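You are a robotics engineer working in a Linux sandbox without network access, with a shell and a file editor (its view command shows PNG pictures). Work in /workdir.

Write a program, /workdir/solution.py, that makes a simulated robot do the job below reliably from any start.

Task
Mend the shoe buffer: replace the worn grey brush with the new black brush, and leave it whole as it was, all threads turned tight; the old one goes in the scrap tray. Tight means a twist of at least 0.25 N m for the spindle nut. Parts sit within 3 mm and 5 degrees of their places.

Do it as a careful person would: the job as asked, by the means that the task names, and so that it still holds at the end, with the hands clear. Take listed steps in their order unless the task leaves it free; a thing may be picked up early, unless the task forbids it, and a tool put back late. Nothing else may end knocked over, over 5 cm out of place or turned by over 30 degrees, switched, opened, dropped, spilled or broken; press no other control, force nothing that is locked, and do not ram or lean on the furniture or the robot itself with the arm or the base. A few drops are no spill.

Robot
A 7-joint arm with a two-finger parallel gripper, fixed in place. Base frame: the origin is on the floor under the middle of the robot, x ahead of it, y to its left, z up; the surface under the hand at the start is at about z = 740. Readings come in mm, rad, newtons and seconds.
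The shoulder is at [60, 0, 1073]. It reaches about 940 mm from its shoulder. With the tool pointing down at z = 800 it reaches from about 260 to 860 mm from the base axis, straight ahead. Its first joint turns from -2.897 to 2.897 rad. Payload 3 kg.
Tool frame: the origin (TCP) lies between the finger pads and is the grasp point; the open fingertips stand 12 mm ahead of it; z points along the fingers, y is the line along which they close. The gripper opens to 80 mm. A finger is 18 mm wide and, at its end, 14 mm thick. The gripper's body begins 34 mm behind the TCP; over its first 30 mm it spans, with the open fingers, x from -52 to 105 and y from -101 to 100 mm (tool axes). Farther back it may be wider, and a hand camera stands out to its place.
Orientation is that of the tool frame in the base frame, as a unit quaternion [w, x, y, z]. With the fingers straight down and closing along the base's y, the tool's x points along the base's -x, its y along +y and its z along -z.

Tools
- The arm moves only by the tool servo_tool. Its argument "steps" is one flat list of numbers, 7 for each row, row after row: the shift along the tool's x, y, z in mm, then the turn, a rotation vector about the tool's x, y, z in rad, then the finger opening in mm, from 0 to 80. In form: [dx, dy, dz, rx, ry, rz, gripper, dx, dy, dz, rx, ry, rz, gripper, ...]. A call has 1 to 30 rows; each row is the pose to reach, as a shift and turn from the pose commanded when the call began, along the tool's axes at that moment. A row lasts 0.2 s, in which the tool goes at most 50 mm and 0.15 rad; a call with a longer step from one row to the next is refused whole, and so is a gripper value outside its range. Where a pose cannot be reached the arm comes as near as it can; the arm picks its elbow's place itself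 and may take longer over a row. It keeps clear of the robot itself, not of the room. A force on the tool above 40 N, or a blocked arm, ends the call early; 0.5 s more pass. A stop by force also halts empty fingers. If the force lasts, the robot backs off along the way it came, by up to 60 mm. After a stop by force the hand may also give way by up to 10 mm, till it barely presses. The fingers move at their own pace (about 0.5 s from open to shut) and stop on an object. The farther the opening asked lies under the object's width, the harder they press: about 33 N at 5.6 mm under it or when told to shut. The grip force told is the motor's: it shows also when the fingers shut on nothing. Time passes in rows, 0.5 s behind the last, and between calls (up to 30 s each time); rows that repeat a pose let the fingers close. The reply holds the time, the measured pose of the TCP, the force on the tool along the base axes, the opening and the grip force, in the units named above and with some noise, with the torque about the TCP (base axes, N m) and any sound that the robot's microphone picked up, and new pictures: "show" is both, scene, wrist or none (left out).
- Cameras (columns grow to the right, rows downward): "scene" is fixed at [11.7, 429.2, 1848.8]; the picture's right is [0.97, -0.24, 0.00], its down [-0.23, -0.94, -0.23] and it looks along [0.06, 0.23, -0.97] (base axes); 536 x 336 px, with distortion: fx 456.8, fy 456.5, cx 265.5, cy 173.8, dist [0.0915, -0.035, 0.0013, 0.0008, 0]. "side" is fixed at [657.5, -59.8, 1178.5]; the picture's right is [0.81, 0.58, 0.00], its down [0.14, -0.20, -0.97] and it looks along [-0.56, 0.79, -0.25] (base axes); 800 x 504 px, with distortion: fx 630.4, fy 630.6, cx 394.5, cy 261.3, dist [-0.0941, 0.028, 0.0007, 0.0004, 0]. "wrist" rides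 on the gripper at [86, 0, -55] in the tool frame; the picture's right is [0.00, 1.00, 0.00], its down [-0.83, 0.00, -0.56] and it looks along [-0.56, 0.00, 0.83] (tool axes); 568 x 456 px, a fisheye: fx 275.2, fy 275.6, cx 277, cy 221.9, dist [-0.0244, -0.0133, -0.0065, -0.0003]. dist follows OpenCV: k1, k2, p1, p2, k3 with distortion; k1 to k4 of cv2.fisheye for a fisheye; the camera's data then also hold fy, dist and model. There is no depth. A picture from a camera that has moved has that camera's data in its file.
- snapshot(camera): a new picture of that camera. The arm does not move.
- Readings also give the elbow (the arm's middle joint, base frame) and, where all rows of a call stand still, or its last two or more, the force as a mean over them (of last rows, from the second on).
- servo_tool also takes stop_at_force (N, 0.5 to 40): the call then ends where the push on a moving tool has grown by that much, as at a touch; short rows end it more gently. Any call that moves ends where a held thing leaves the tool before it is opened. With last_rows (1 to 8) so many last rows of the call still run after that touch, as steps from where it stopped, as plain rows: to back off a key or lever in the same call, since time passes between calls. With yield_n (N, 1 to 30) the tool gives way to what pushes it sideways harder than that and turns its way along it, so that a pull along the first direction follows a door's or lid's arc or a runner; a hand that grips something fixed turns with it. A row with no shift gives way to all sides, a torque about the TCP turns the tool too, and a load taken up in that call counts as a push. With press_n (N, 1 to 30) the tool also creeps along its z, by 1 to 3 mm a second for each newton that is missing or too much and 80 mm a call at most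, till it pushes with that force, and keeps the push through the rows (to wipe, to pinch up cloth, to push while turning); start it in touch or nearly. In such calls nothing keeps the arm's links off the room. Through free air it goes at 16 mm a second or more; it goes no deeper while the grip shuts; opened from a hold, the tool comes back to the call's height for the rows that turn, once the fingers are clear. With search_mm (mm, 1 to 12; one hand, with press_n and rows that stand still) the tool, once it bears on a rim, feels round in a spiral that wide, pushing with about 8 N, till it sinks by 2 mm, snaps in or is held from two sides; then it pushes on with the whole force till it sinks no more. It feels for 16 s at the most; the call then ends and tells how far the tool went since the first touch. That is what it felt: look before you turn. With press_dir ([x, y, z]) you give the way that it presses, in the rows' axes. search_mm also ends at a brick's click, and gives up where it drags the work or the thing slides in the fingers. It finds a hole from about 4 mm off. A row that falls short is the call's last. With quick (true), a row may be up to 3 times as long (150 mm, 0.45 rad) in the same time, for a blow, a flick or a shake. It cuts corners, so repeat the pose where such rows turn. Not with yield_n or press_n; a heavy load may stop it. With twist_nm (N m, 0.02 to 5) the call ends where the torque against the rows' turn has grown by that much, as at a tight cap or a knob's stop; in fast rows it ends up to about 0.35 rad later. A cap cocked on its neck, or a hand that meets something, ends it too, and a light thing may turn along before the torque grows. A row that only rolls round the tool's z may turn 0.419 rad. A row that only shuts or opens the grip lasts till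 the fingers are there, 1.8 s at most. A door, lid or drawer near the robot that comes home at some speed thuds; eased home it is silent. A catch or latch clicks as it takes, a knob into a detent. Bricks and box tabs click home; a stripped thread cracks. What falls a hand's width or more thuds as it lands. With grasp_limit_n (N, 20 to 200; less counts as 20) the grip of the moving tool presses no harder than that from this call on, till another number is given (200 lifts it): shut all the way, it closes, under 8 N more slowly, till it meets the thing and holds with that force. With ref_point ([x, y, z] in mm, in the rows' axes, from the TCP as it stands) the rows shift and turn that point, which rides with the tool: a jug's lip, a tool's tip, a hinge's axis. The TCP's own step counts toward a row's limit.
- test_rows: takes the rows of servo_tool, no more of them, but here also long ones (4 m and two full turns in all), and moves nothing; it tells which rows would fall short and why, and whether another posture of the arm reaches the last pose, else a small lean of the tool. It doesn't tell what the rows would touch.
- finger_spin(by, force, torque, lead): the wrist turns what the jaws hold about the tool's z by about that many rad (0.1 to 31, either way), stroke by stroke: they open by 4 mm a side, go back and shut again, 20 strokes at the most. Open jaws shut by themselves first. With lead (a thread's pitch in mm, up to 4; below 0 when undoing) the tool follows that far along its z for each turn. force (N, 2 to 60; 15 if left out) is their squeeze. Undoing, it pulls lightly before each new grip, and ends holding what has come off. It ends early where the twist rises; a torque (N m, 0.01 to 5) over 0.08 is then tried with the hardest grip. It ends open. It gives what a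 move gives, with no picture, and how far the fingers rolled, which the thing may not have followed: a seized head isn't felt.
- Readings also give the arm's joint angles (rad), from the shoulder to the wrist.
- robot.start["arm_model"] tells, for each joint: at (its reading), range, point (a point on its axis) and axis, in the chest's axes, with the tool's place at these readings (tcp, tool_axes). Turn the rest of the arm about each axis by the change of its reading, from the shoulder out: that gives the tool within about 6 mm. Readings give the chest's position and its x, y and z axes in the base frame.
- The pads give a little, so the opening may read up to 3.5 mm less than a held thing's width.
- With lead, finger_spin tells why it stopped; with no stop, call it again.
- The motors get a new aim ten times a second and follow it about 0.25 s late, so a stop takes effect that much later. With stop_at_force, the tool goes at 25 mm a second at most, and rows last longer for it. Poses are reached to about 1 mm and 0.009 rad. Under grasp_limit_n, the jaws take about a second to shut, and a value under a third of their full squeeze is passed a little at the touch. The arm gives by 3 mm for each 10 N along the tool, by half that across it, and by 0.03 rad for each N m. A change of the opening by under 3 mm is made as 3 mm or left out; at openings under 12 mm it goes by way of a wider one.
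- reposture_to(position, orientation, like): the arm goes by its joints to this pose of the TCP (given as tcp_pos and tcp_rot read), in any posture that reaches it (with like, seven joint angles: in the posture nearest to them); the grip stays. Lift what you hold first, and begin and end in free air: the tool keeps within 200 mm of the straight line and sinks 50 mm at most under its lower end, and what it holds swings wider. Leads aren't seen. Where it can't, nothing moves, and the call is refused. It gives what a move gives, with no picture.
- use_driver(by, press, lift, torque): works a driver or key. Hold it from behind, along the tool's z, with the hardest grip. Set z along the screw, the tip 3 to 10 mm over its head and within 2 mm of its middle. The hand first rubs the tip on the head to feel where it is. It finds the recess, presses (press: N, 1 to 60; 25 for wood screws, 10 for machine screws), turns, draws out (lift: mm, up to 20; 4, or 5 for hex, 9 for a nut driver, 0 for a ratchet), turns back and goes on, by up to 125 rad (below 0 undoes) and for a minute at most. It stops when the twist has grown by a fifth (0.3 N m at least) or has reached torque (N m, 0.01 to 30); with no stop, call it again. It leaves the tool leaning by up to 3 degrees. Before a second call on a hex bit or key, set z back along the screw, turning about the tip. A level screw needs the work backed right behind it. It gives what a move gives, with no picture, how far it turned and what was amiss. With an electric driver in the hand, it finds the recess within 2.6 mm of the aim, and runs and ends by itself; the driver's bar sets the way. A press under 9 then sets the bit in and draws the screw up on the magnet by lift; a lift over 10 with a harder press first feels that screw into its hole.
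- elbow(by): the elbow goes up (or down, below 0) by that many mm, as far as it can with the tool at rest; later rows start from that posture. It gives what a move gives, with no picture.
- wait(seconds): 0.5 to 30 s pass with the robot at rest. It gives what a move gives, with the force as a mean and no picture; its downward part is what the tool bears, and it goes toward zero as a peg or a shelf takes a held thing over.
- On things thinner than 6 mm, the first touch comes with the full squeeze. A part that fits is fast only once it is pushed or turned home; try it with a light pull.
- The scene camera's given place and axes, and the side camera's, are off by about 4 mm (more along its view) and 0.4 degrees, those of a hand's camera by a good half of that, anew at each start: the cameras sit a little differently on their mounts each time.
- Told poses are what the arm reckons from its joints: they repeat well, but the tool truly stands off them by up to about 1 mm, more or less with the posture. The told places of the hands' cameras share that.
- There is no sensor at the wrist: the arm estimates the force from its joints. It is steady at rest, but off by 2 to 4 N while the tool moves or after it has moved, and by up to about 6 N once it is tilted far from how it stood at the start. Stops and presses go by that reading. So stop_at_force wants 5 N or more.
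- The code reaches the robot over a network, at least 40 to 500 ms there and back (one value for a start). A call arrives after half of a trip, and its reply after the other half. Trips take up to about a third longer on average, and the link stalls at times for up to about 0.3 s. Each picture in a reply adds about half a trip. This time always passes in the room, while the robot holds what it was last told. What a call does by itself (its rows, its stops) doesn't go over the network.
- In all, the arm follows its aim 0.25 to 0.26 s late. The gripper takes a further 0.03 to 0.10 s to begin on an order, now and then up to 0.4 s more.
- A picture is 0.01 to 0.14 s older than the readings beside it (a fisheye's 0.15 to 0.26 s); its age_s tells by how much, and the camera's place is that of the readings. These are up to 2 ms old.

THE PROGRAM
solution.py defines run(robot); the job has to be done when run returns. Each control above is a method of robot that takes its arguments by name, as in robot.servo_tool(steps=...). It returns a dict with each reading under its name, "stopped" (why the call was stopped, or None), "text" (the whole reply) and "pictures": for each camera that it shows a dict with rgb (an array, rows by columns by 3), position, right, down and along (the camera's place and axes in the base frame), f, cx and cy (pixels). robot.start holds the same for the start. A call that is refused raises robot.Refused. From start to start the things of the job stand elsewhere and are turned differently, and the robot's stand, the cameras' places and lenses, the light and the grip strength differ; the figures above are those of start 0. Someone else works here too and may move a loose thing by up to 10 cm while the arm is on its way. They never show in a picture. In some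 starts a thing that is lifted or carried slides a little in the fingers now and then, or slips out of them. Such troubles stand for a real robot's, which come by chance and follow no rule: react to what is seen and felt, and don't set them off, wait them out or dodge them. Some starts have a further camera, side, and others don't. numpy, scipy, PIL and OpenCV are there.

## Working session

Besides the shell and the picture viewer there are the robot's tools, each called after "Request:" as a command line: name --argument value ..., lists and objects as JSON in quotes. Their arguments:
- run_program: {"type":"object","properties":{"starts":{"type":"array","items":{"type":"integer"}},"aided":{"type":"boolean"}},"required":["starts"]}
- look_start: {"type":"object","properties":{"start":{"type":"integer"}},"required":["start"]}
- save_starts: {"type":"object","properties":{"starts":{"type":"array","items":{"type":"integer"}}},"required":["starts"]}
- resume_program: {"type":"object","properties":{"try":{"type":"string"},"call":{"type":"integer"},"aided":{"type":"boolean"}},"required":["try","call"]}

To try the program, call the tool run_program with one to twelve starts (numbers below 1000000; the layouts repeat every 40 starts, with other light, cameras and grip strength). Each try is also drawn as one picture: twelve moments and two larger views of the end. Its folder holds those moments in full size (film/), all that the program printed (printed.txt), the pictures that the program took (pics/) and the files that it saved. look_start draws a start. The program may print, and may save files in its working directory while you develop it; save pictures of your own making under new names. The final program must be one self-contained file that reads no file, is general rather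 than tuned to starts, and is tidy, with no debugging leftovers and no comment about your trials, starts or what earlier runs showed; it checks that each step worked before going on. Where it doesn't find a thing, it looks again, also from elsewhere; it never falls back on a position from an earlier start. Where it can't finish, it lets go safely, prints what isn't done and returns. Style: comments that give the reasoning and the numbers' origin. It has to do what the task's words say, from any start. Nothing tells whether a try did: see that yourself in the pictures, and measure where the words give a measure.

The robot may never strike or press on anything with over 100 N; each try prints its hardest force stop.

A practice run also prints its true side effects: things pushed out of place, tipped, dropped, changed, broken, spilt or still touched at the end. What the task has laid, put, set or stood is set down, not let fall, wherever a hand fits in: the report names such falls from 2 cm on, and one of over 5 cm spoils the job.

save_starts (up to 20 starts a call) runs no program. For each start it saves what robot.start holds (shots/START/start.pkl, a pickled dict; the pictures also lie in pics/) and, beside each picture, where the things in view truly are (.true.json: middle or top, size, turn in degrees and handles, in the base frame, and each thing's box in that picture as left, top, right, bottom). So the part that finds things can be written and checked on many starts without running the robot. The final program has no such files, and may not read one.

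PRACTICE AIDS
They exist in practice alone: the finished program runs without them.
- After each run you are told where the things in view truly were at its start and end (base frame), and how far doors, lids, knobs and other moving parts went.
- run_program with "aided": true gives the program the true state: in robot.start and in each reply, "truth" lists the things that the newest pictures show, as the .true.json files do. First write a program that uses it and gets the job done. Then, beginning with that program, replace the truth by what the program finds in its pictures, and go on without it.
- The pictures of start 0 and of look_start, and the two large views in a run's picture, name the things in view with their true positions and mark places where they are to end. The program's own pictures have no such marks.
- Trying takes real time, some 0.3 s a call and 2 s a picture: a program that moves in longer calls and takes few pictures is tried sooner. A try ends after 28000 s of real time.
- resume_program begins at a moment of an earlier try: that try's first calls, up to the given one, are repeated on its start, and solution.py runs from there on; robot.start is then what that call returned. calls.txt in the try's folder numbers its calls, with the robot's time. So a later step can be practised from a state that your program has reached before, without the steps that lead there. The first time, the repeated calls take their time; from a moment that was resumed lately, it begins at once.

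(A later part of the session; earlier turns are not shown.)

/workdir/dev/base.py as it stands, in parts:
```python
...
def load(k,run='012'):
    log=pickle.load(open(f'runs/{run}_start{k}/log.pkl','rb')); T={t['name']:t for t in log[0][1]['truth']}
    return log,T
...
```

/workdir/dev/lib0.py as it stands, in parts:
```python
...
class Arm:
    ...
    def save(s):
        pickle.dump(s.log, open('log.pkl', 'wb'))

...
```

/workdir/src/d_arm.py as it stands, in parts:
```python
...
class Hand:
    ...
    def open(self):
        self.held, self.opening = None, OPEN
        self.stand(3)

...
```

View /workdir/runs/063_start4013/film.png

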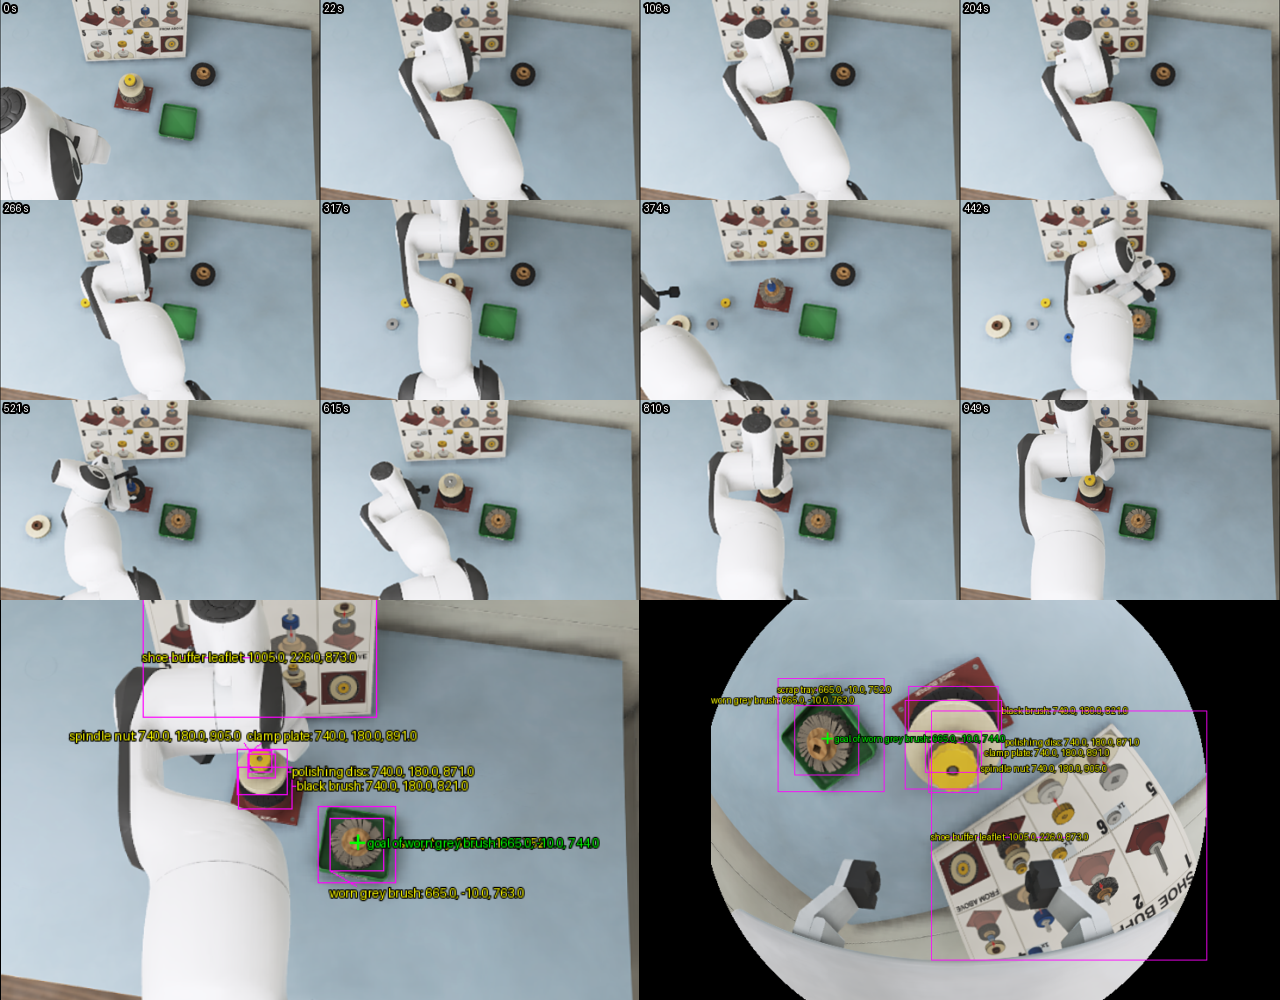

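```bash
cd /workdir; python - <<'P'
import glob
from PIL import Image, ImageDraw
ds=sorted(glob.glob('runs/063_*')); W,H=426,300
M=Image.new('RGB',(4*W,3*H))
for i,d in enumerate(ds):
    f=sorted(glob.glob(d+'/pics/*_wrist.png'))[-1]
    im=Image.open(f).convert('RGB').crop((40,0,540,352)).resize((W,H)); ImageDraw.Draw(im).text((4,4),d[-4:],fill=(255,255,0)); M.paste(im,((i%4)*W,(i//4)*H))
M.save('view/ends063.png')
P
ls runs/063_start4028/pics/*wrist.png | xargs -n1 basename | tr '\n' ' '; echo; grep -n "finger_spin\|snapshot\|reposture" runs/063_start4028/calls.txt | tr '\n' ';'; echo; grep -B12 -A14 "SETBACK the fingers shut" runs/060_start3036/trace.txt | cut -c1-190
```

```text
000_wrist.png 003_wrist.png 006_wrist.png 009_wrist.png 011_wrist.png 014_wrist.png 017_wrist.png 019_wrist.png 027_wrist.png 030_wrist.png 037_wrist.png 039_wrist.png 046_wrist.png 049_wrist.png 054_wrist.png 056_wrist.png 058_wrist.png 063_wrist.png 066_wrist.png 071_wrist.png 073_wrist.png 075_wrist.png 080_wrist.png 083_wrist.png 088_wrist.png 090_wrist.png 092_wrist.png 097_wrist.png 100_wrist.png 105_wrist.png 107_wrist.png 109_wrist.png 114_wrist.png 117_wrist.png 121_wrist.png 124_wrist.png 126_wrist.png 130_wrist.png 132_wrist.png 144_wrist.png 146_wrist.png 148_wrist.png 152_wrist.png 155_wrist.png 164_wrist.png 166_wrist.png 169_wrist.png 173_wrist.png 175_wrist.png 183_wrist.png 185_wrist.png 187_wrist.png 192_wrist.png 194_wrist.png 203_wrist.png 205_wrist.png 207_wrist.png 214_wrist.png 216_wrist.png 218_wrist.png 220_wrist.png 223_wrist.png 227_wrist.png 229_wrist.png 242_wrist.png 244_wrist.png 251_wrist.png 253_wrist.png 259_wrist.png 261_wrist.png 263_wrist.png 333_wrist.png 
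1:1 2.4 s reposture_to;17:17 98.2 s finger_spin;25:25 171.6 s finger_spin;33:33 243.4 s finger_spin;209:209 728.1 s finger_spin;217:217 805.5 s finger_spin;225:225 854.9 s finger_spin;
177 563.4 move.mount.relocate.look.look [640.6 380.4 944.9] az -67 t -0.2 F [ 1.4 -0.3 -0.4] w 69.7 |  
       locate_on_spindle clamp plate [640.7 379.7 886. ] lean 0.0 share 0.86 err [ 0.7 -0.3 -0. ] yaw -0.1 true tilt 0
       plan 48 feasible 23 best 0.08 0.3s
178 566.2 move.take.approach.travel [520.5 530.6 945.8] az -45 t 0.0 F [ 1.9  1.1 -0.5] w 69.7 |  
179 567.0 move.take.approach.relocate.look.look [520.7 530.4 945.9] az -45 t 0.0 F [ 1.9  1.  -0.5] w 69.7 |  
       locate spindle nut [521.6 531.8 740. ] lean 0.0 share 0.87 err [ 0.6 -0.2 -0. ] yaw -5.1 true tilt 0
180 568.2 move.take.approach.close_in.settle.travel [522.  532.6 946.1] az -45 t 0.0 F [ 1.7  0.9 -0.4] w 69.7 |  
181 571.0 move.take.approach.close_in.travel [521.7 531.4 798.8] az -45 t 0.0 F [ 0.1 -0.1  0.2] w 69.7 |  
182 571.7 move.take.approach.close_in.relocate.look.look [521.7 531.3 798.9] az -45 t 0.0 F [ 0.1 -0.1  0.2] w 69.7 |  
       locate spindle nut [521.1 531.4 740. ] lean 0.0 share 0.92 err [ 0.1 -0.6 -0. ] yaw -14.9 true tilt 0
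183 575.8 move.take.approach.close_in.feel [522.  531.9 754. ] az -45 t 0.3 F [1.9 0.6 0. ] w 69.7 |  
184 577.5 move.take.shut [522.1 531.9 754.1] az -45 t 0.3 F [1.9 0.7 0. ] w 0.0 |  
  SETBACK the fingers shut to 0.0 mm, which is not the spindle nut
185 579.1 rise.open [522.1 531.9 754.1] az -45 t 0.3 F [1.9 0.6 0. ] w 70.0 |  
186 583.1 rise.travel [522.  531.1 945.2] az -45 t 0.3 F [-0.1  0.3 -0.9] w 70.0 |  
       plan 2 feasible 1 best 0.15 0.1s
187 586.8 search.likely_places.look_at.go.travel [ 456.7  455.5 1059.9] az -131 t -0.2 F [ 2.  -0.3  0.4] w 70.0 |  
188 587.5 search.likely_places.look_at.look.look [ 456.8  455.4 1059.8] az -131 t -0.1 F [ 2.  -0.3  0.5] w 70.0 |  
       plan 48 feasible 22 best 0.05 0.3s
189 589.9 search.examine.go.travel [563.3 483.1 964.3] az -135 t 0.0 F [1.4 0.3 0.2] w 70.0 |  
190 590.7 search.examine.look.look [563.2 483.1 964.6] az -135 t 0.0 F [1.6 0.3 0.2] w 70.0 |  
       plan 26 feasible 12 best 0.15 0.1s
191 594.5 search.examine.go.travel [563.5 483.2 965.8] az -45 t 0.3 F [ 1.2  1.3 -1.3] w 70.0 |  
192 595.3 search.examine.look.look [563.4 483.4 965.7] az -45 t 0.1 F [ 1.2  1.4 -1.3] w 70.0 |  
       locate spindle nut [558.6 482.8 740. ] lean 0.0 share 0.86 err [ 1.6 -0.2 -0. ] yaw 25.4 true tilt 0
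       plan 48 feasible 8 best 0.35 0.2s
193 607.3 move.take.approach.travel [558.2 483.1 945.7] az 170 t 0.1 F [ 0.2  0.1 -0.3] w 70.0 |  
```

View /workdir/view/ends063.png

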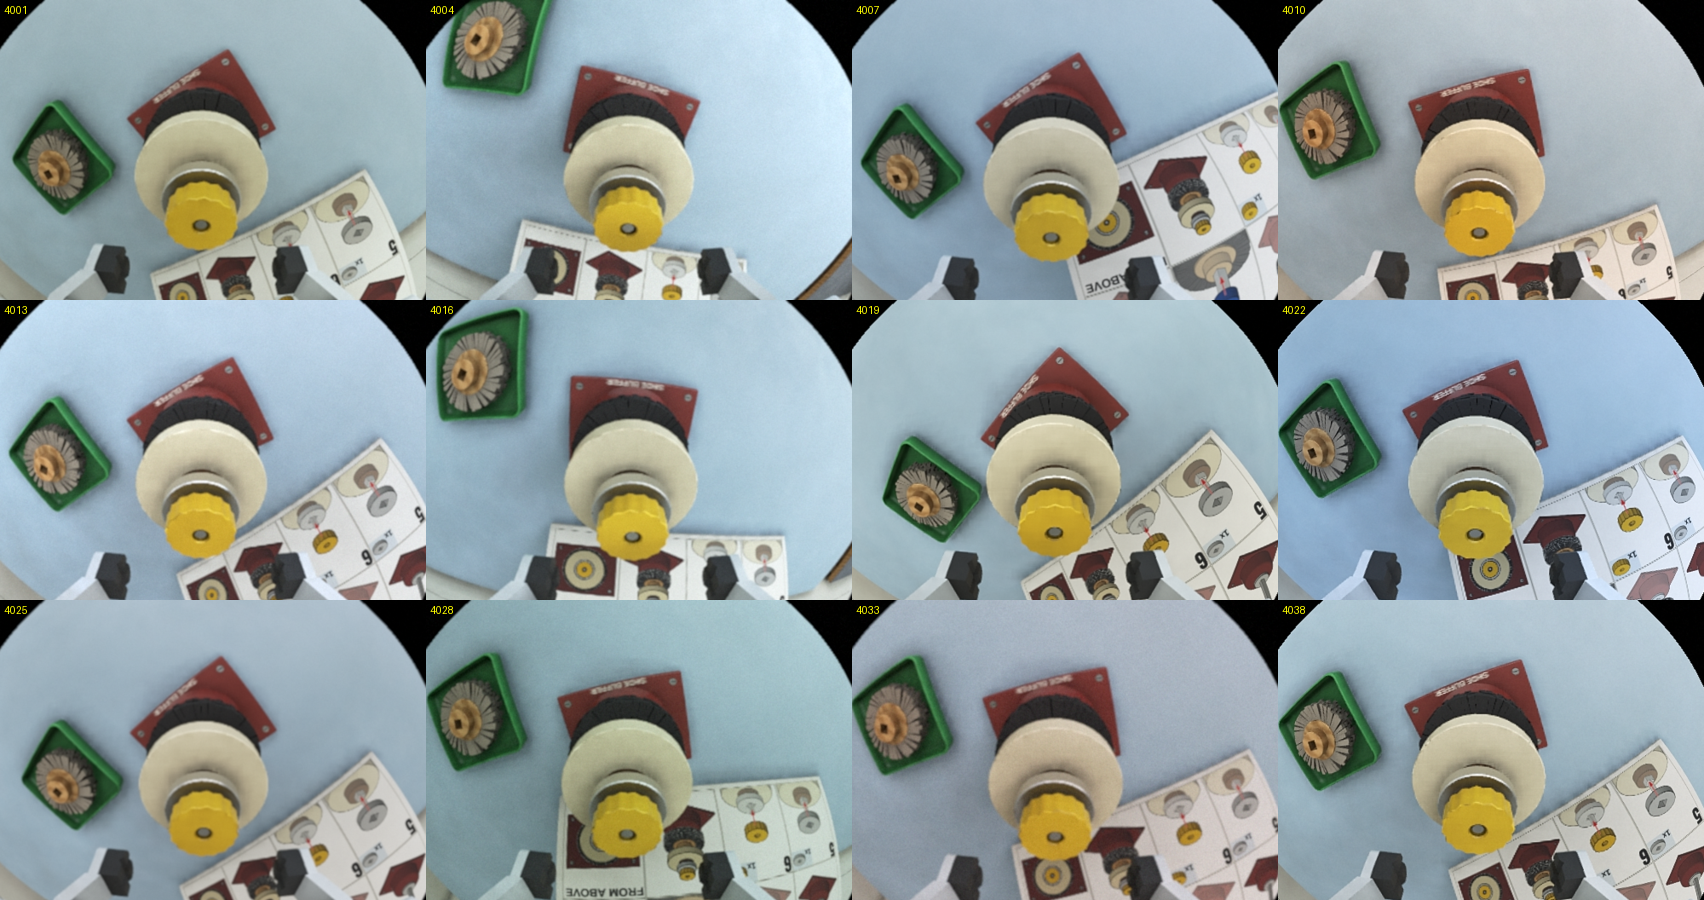

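```bash
cd /workdir; python - <<'P'
from PIL import Image, ImageDraw
ns=[183,185,187,192,194,203,205,207]; W,H=400,321
M=Image.new('RGB',(4*W,2*H))
for i,n in enumerate(ns):
    im=Image.open(f'runs/063_start4028/pics/{n:03d}_wrist.png').convert('RGB').resize((W,H)); ImageDraw.Draw(im).text((4,4),str(n),fill=(255,255,0)); M.paste(im,((i%4)*W,(i//4)*H))
M.save('view/e4028.png')
P
grep -n -i "truth\|pickle\|\bopen(['\"]\|imwrite\|\.save(\|debug\|trial\|start [0-9]\|earlier\|TODO\|sleep" solution.py; echo "--prints"; grep -n "print(" solution.py; echo "--size"; wc -l solution.py; awk 'length>120' solution.py | wc -l
python - <<'P'
import ast,re
s=open('/workdir/solution.py').read(); t=ast.parse(s)
names=[n.name for n in ast.walk(t) if isinstance(n,(ast.FunctionDef,ast.ClassDef))]+[x.id for n in t.body if isinstance(n,ast.Assign) for tg in n.targets for x in ast.walk(tg) if isinstance(x,ast.Name)]+[(a.asname or a.name) for n in t.body if isinstance(n,(ast.Import,ast.ImportFrom)) for a in n.names]
print('unused:',[n for n in set(names) if len(re.findall(r'\b'+n+r'\b',s))<2])
P
sed -n 186,378p solution.py | grep -n '#\|"""' | cut -c1-130 | head -60
```

```text
--prints
1463:                print(f'Setback: {setback}')
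1487:        print('Done: the black brush is on, the nut is tight and the worn brush is in the tray.')
1490:        print(f'Stopped, since {reason}. Not done: {", ".join(left)}.')
--size
1491 solution.py
0
unused: ['run']
1:# ---------------------------------------------------------------- pictures
3:# Colours as ranges of log G, log R/G and log B/G, each less the table's in the same picture: that takes
4:# out exposure and colour cast. The brightness ranges are wide since the hand shades what it comes near.
29:    if not pixels.size:     # seen from some sides, a thing shows none of its edges
37:        """mount: how the camera truly sits in its told frame. tool: the hand's pose, for a wrist picture."""
52:        """Leaves out the fisheye's dark corners, the gripper's body and the fingers."""
65:        """Pixels of points that are given in the camera's frame."""
85:        """For each pixel, 0 to 1: how well it has that colour."""
90:            # The table is the largest pale blue area: take the bluer half of the bright, pale pixels.
101:        """Pixels of outline points, and the unit vectors across the outline there."""
107:        """0 to 1: how clear a step in colour lies across these pixels. A step of 10 % counts half."""
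113:        """Pairs the thing's outline with the nearest clear edges within reach (pixels)."""
132:    """Fits numbers so that the thing's outline lies on the pictures' edges.
136:    """
151:            trust = weight / (1 + (miss / (0.3 * reach)) ** 2)      # far pairs are likely other edges
159:    """For poses so near each other that the same edges show: how well the outline lies on the pictures' edges.
162:    """
182:    """Refines a pose; spread is for the shifts along and the turns about the thing's own axes."""
192:# ---------------------------------------------------------------- the things
193:# Sizes were measured in wrist pictures. A rim's size is that of the edge that shows, which lies
```

View /workdir/view/e4028.png

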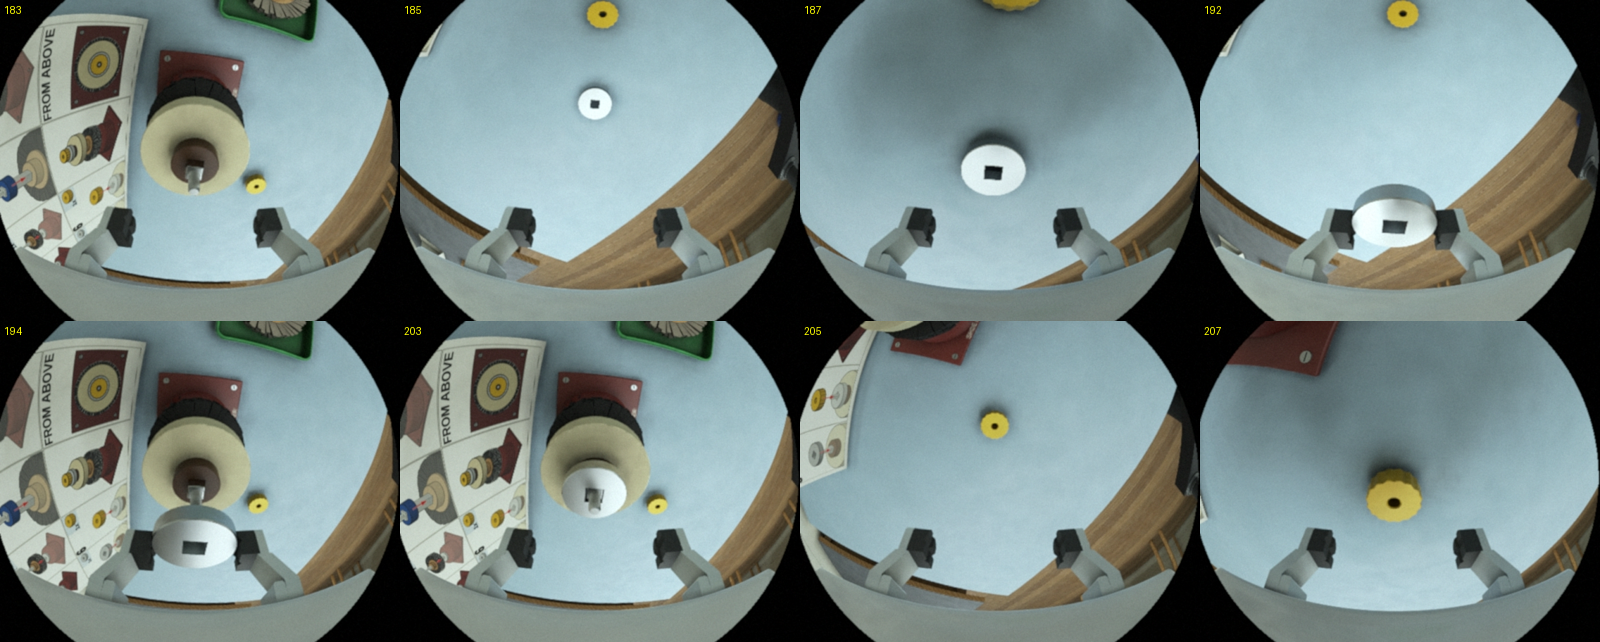

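```bash
cd /workdir; python - <<'P'
from PIL import Image, ImageDraw
ns=[207,214,216,218,220,223,227,229]; W,H=400,321
M=Image.new('RGB',(4*W,2*H))
for i,n in enumerate(ns):
    im=Image.open(f'runs/063_start4028/pics/{n:03d}_wrist.png').convert('RGB').resize((W,H)); ImageDraw.Draw(im).text((4,4),str(n),fill=(255,255,0)); M.paste(im,((i%4)*W,(i//4)*H))
M.save('view/e4028.png')
import json,numpy as np
for n in (207,223):
    j=json.load(open(f'runs/063_start4028/pics/{n:03d}_wrist.json')); print(n,{k:np.round(j[k],2).tolist() for k in ('position','along') if k in j})
P
cmp solution.py runs/063_start4038/solution.py && echo same
```

```text
207 {'position': [258.8, 652.9, 853.2], 'along': [-0.52, 0.22, -0.83]}
223 {'position': [214.7, 664.9, 853.2], 'along': [-0.56, -0.05, -0.83]}
same
```

View /workdir/view/e4028.png

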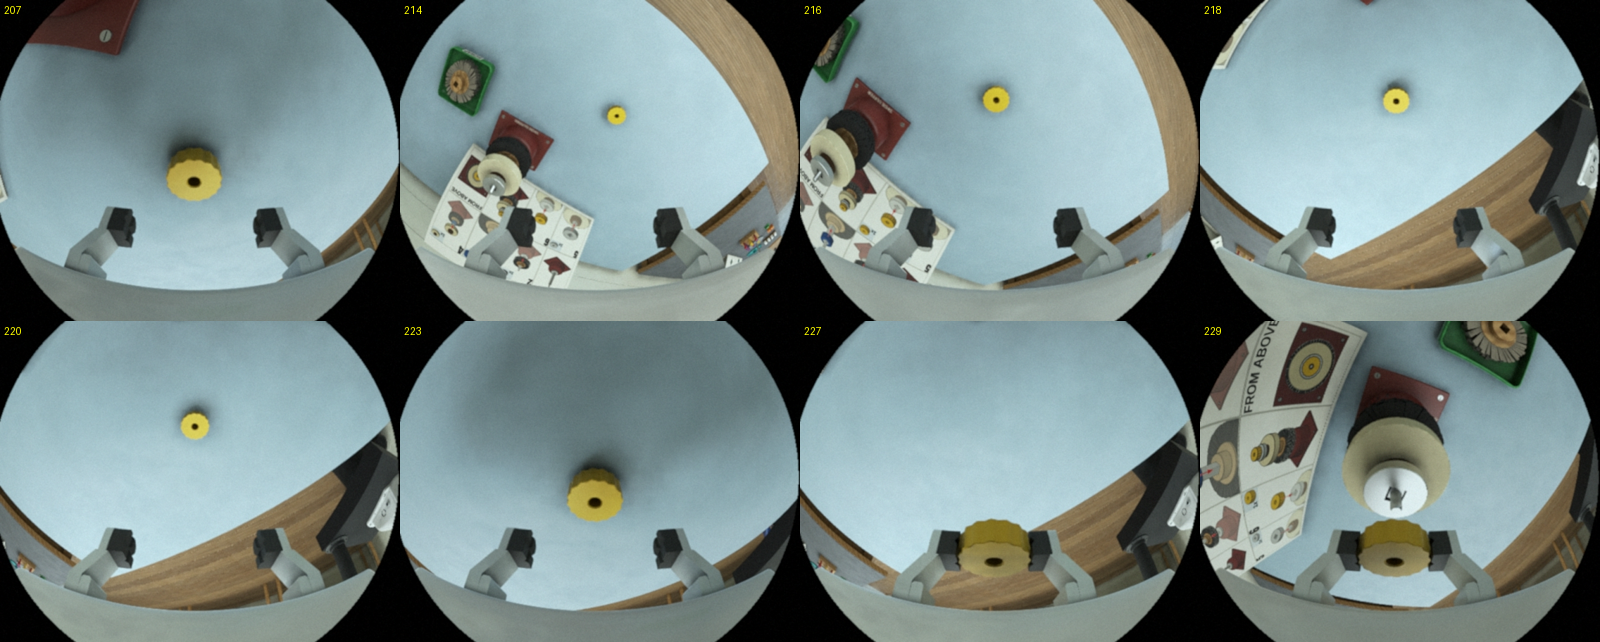

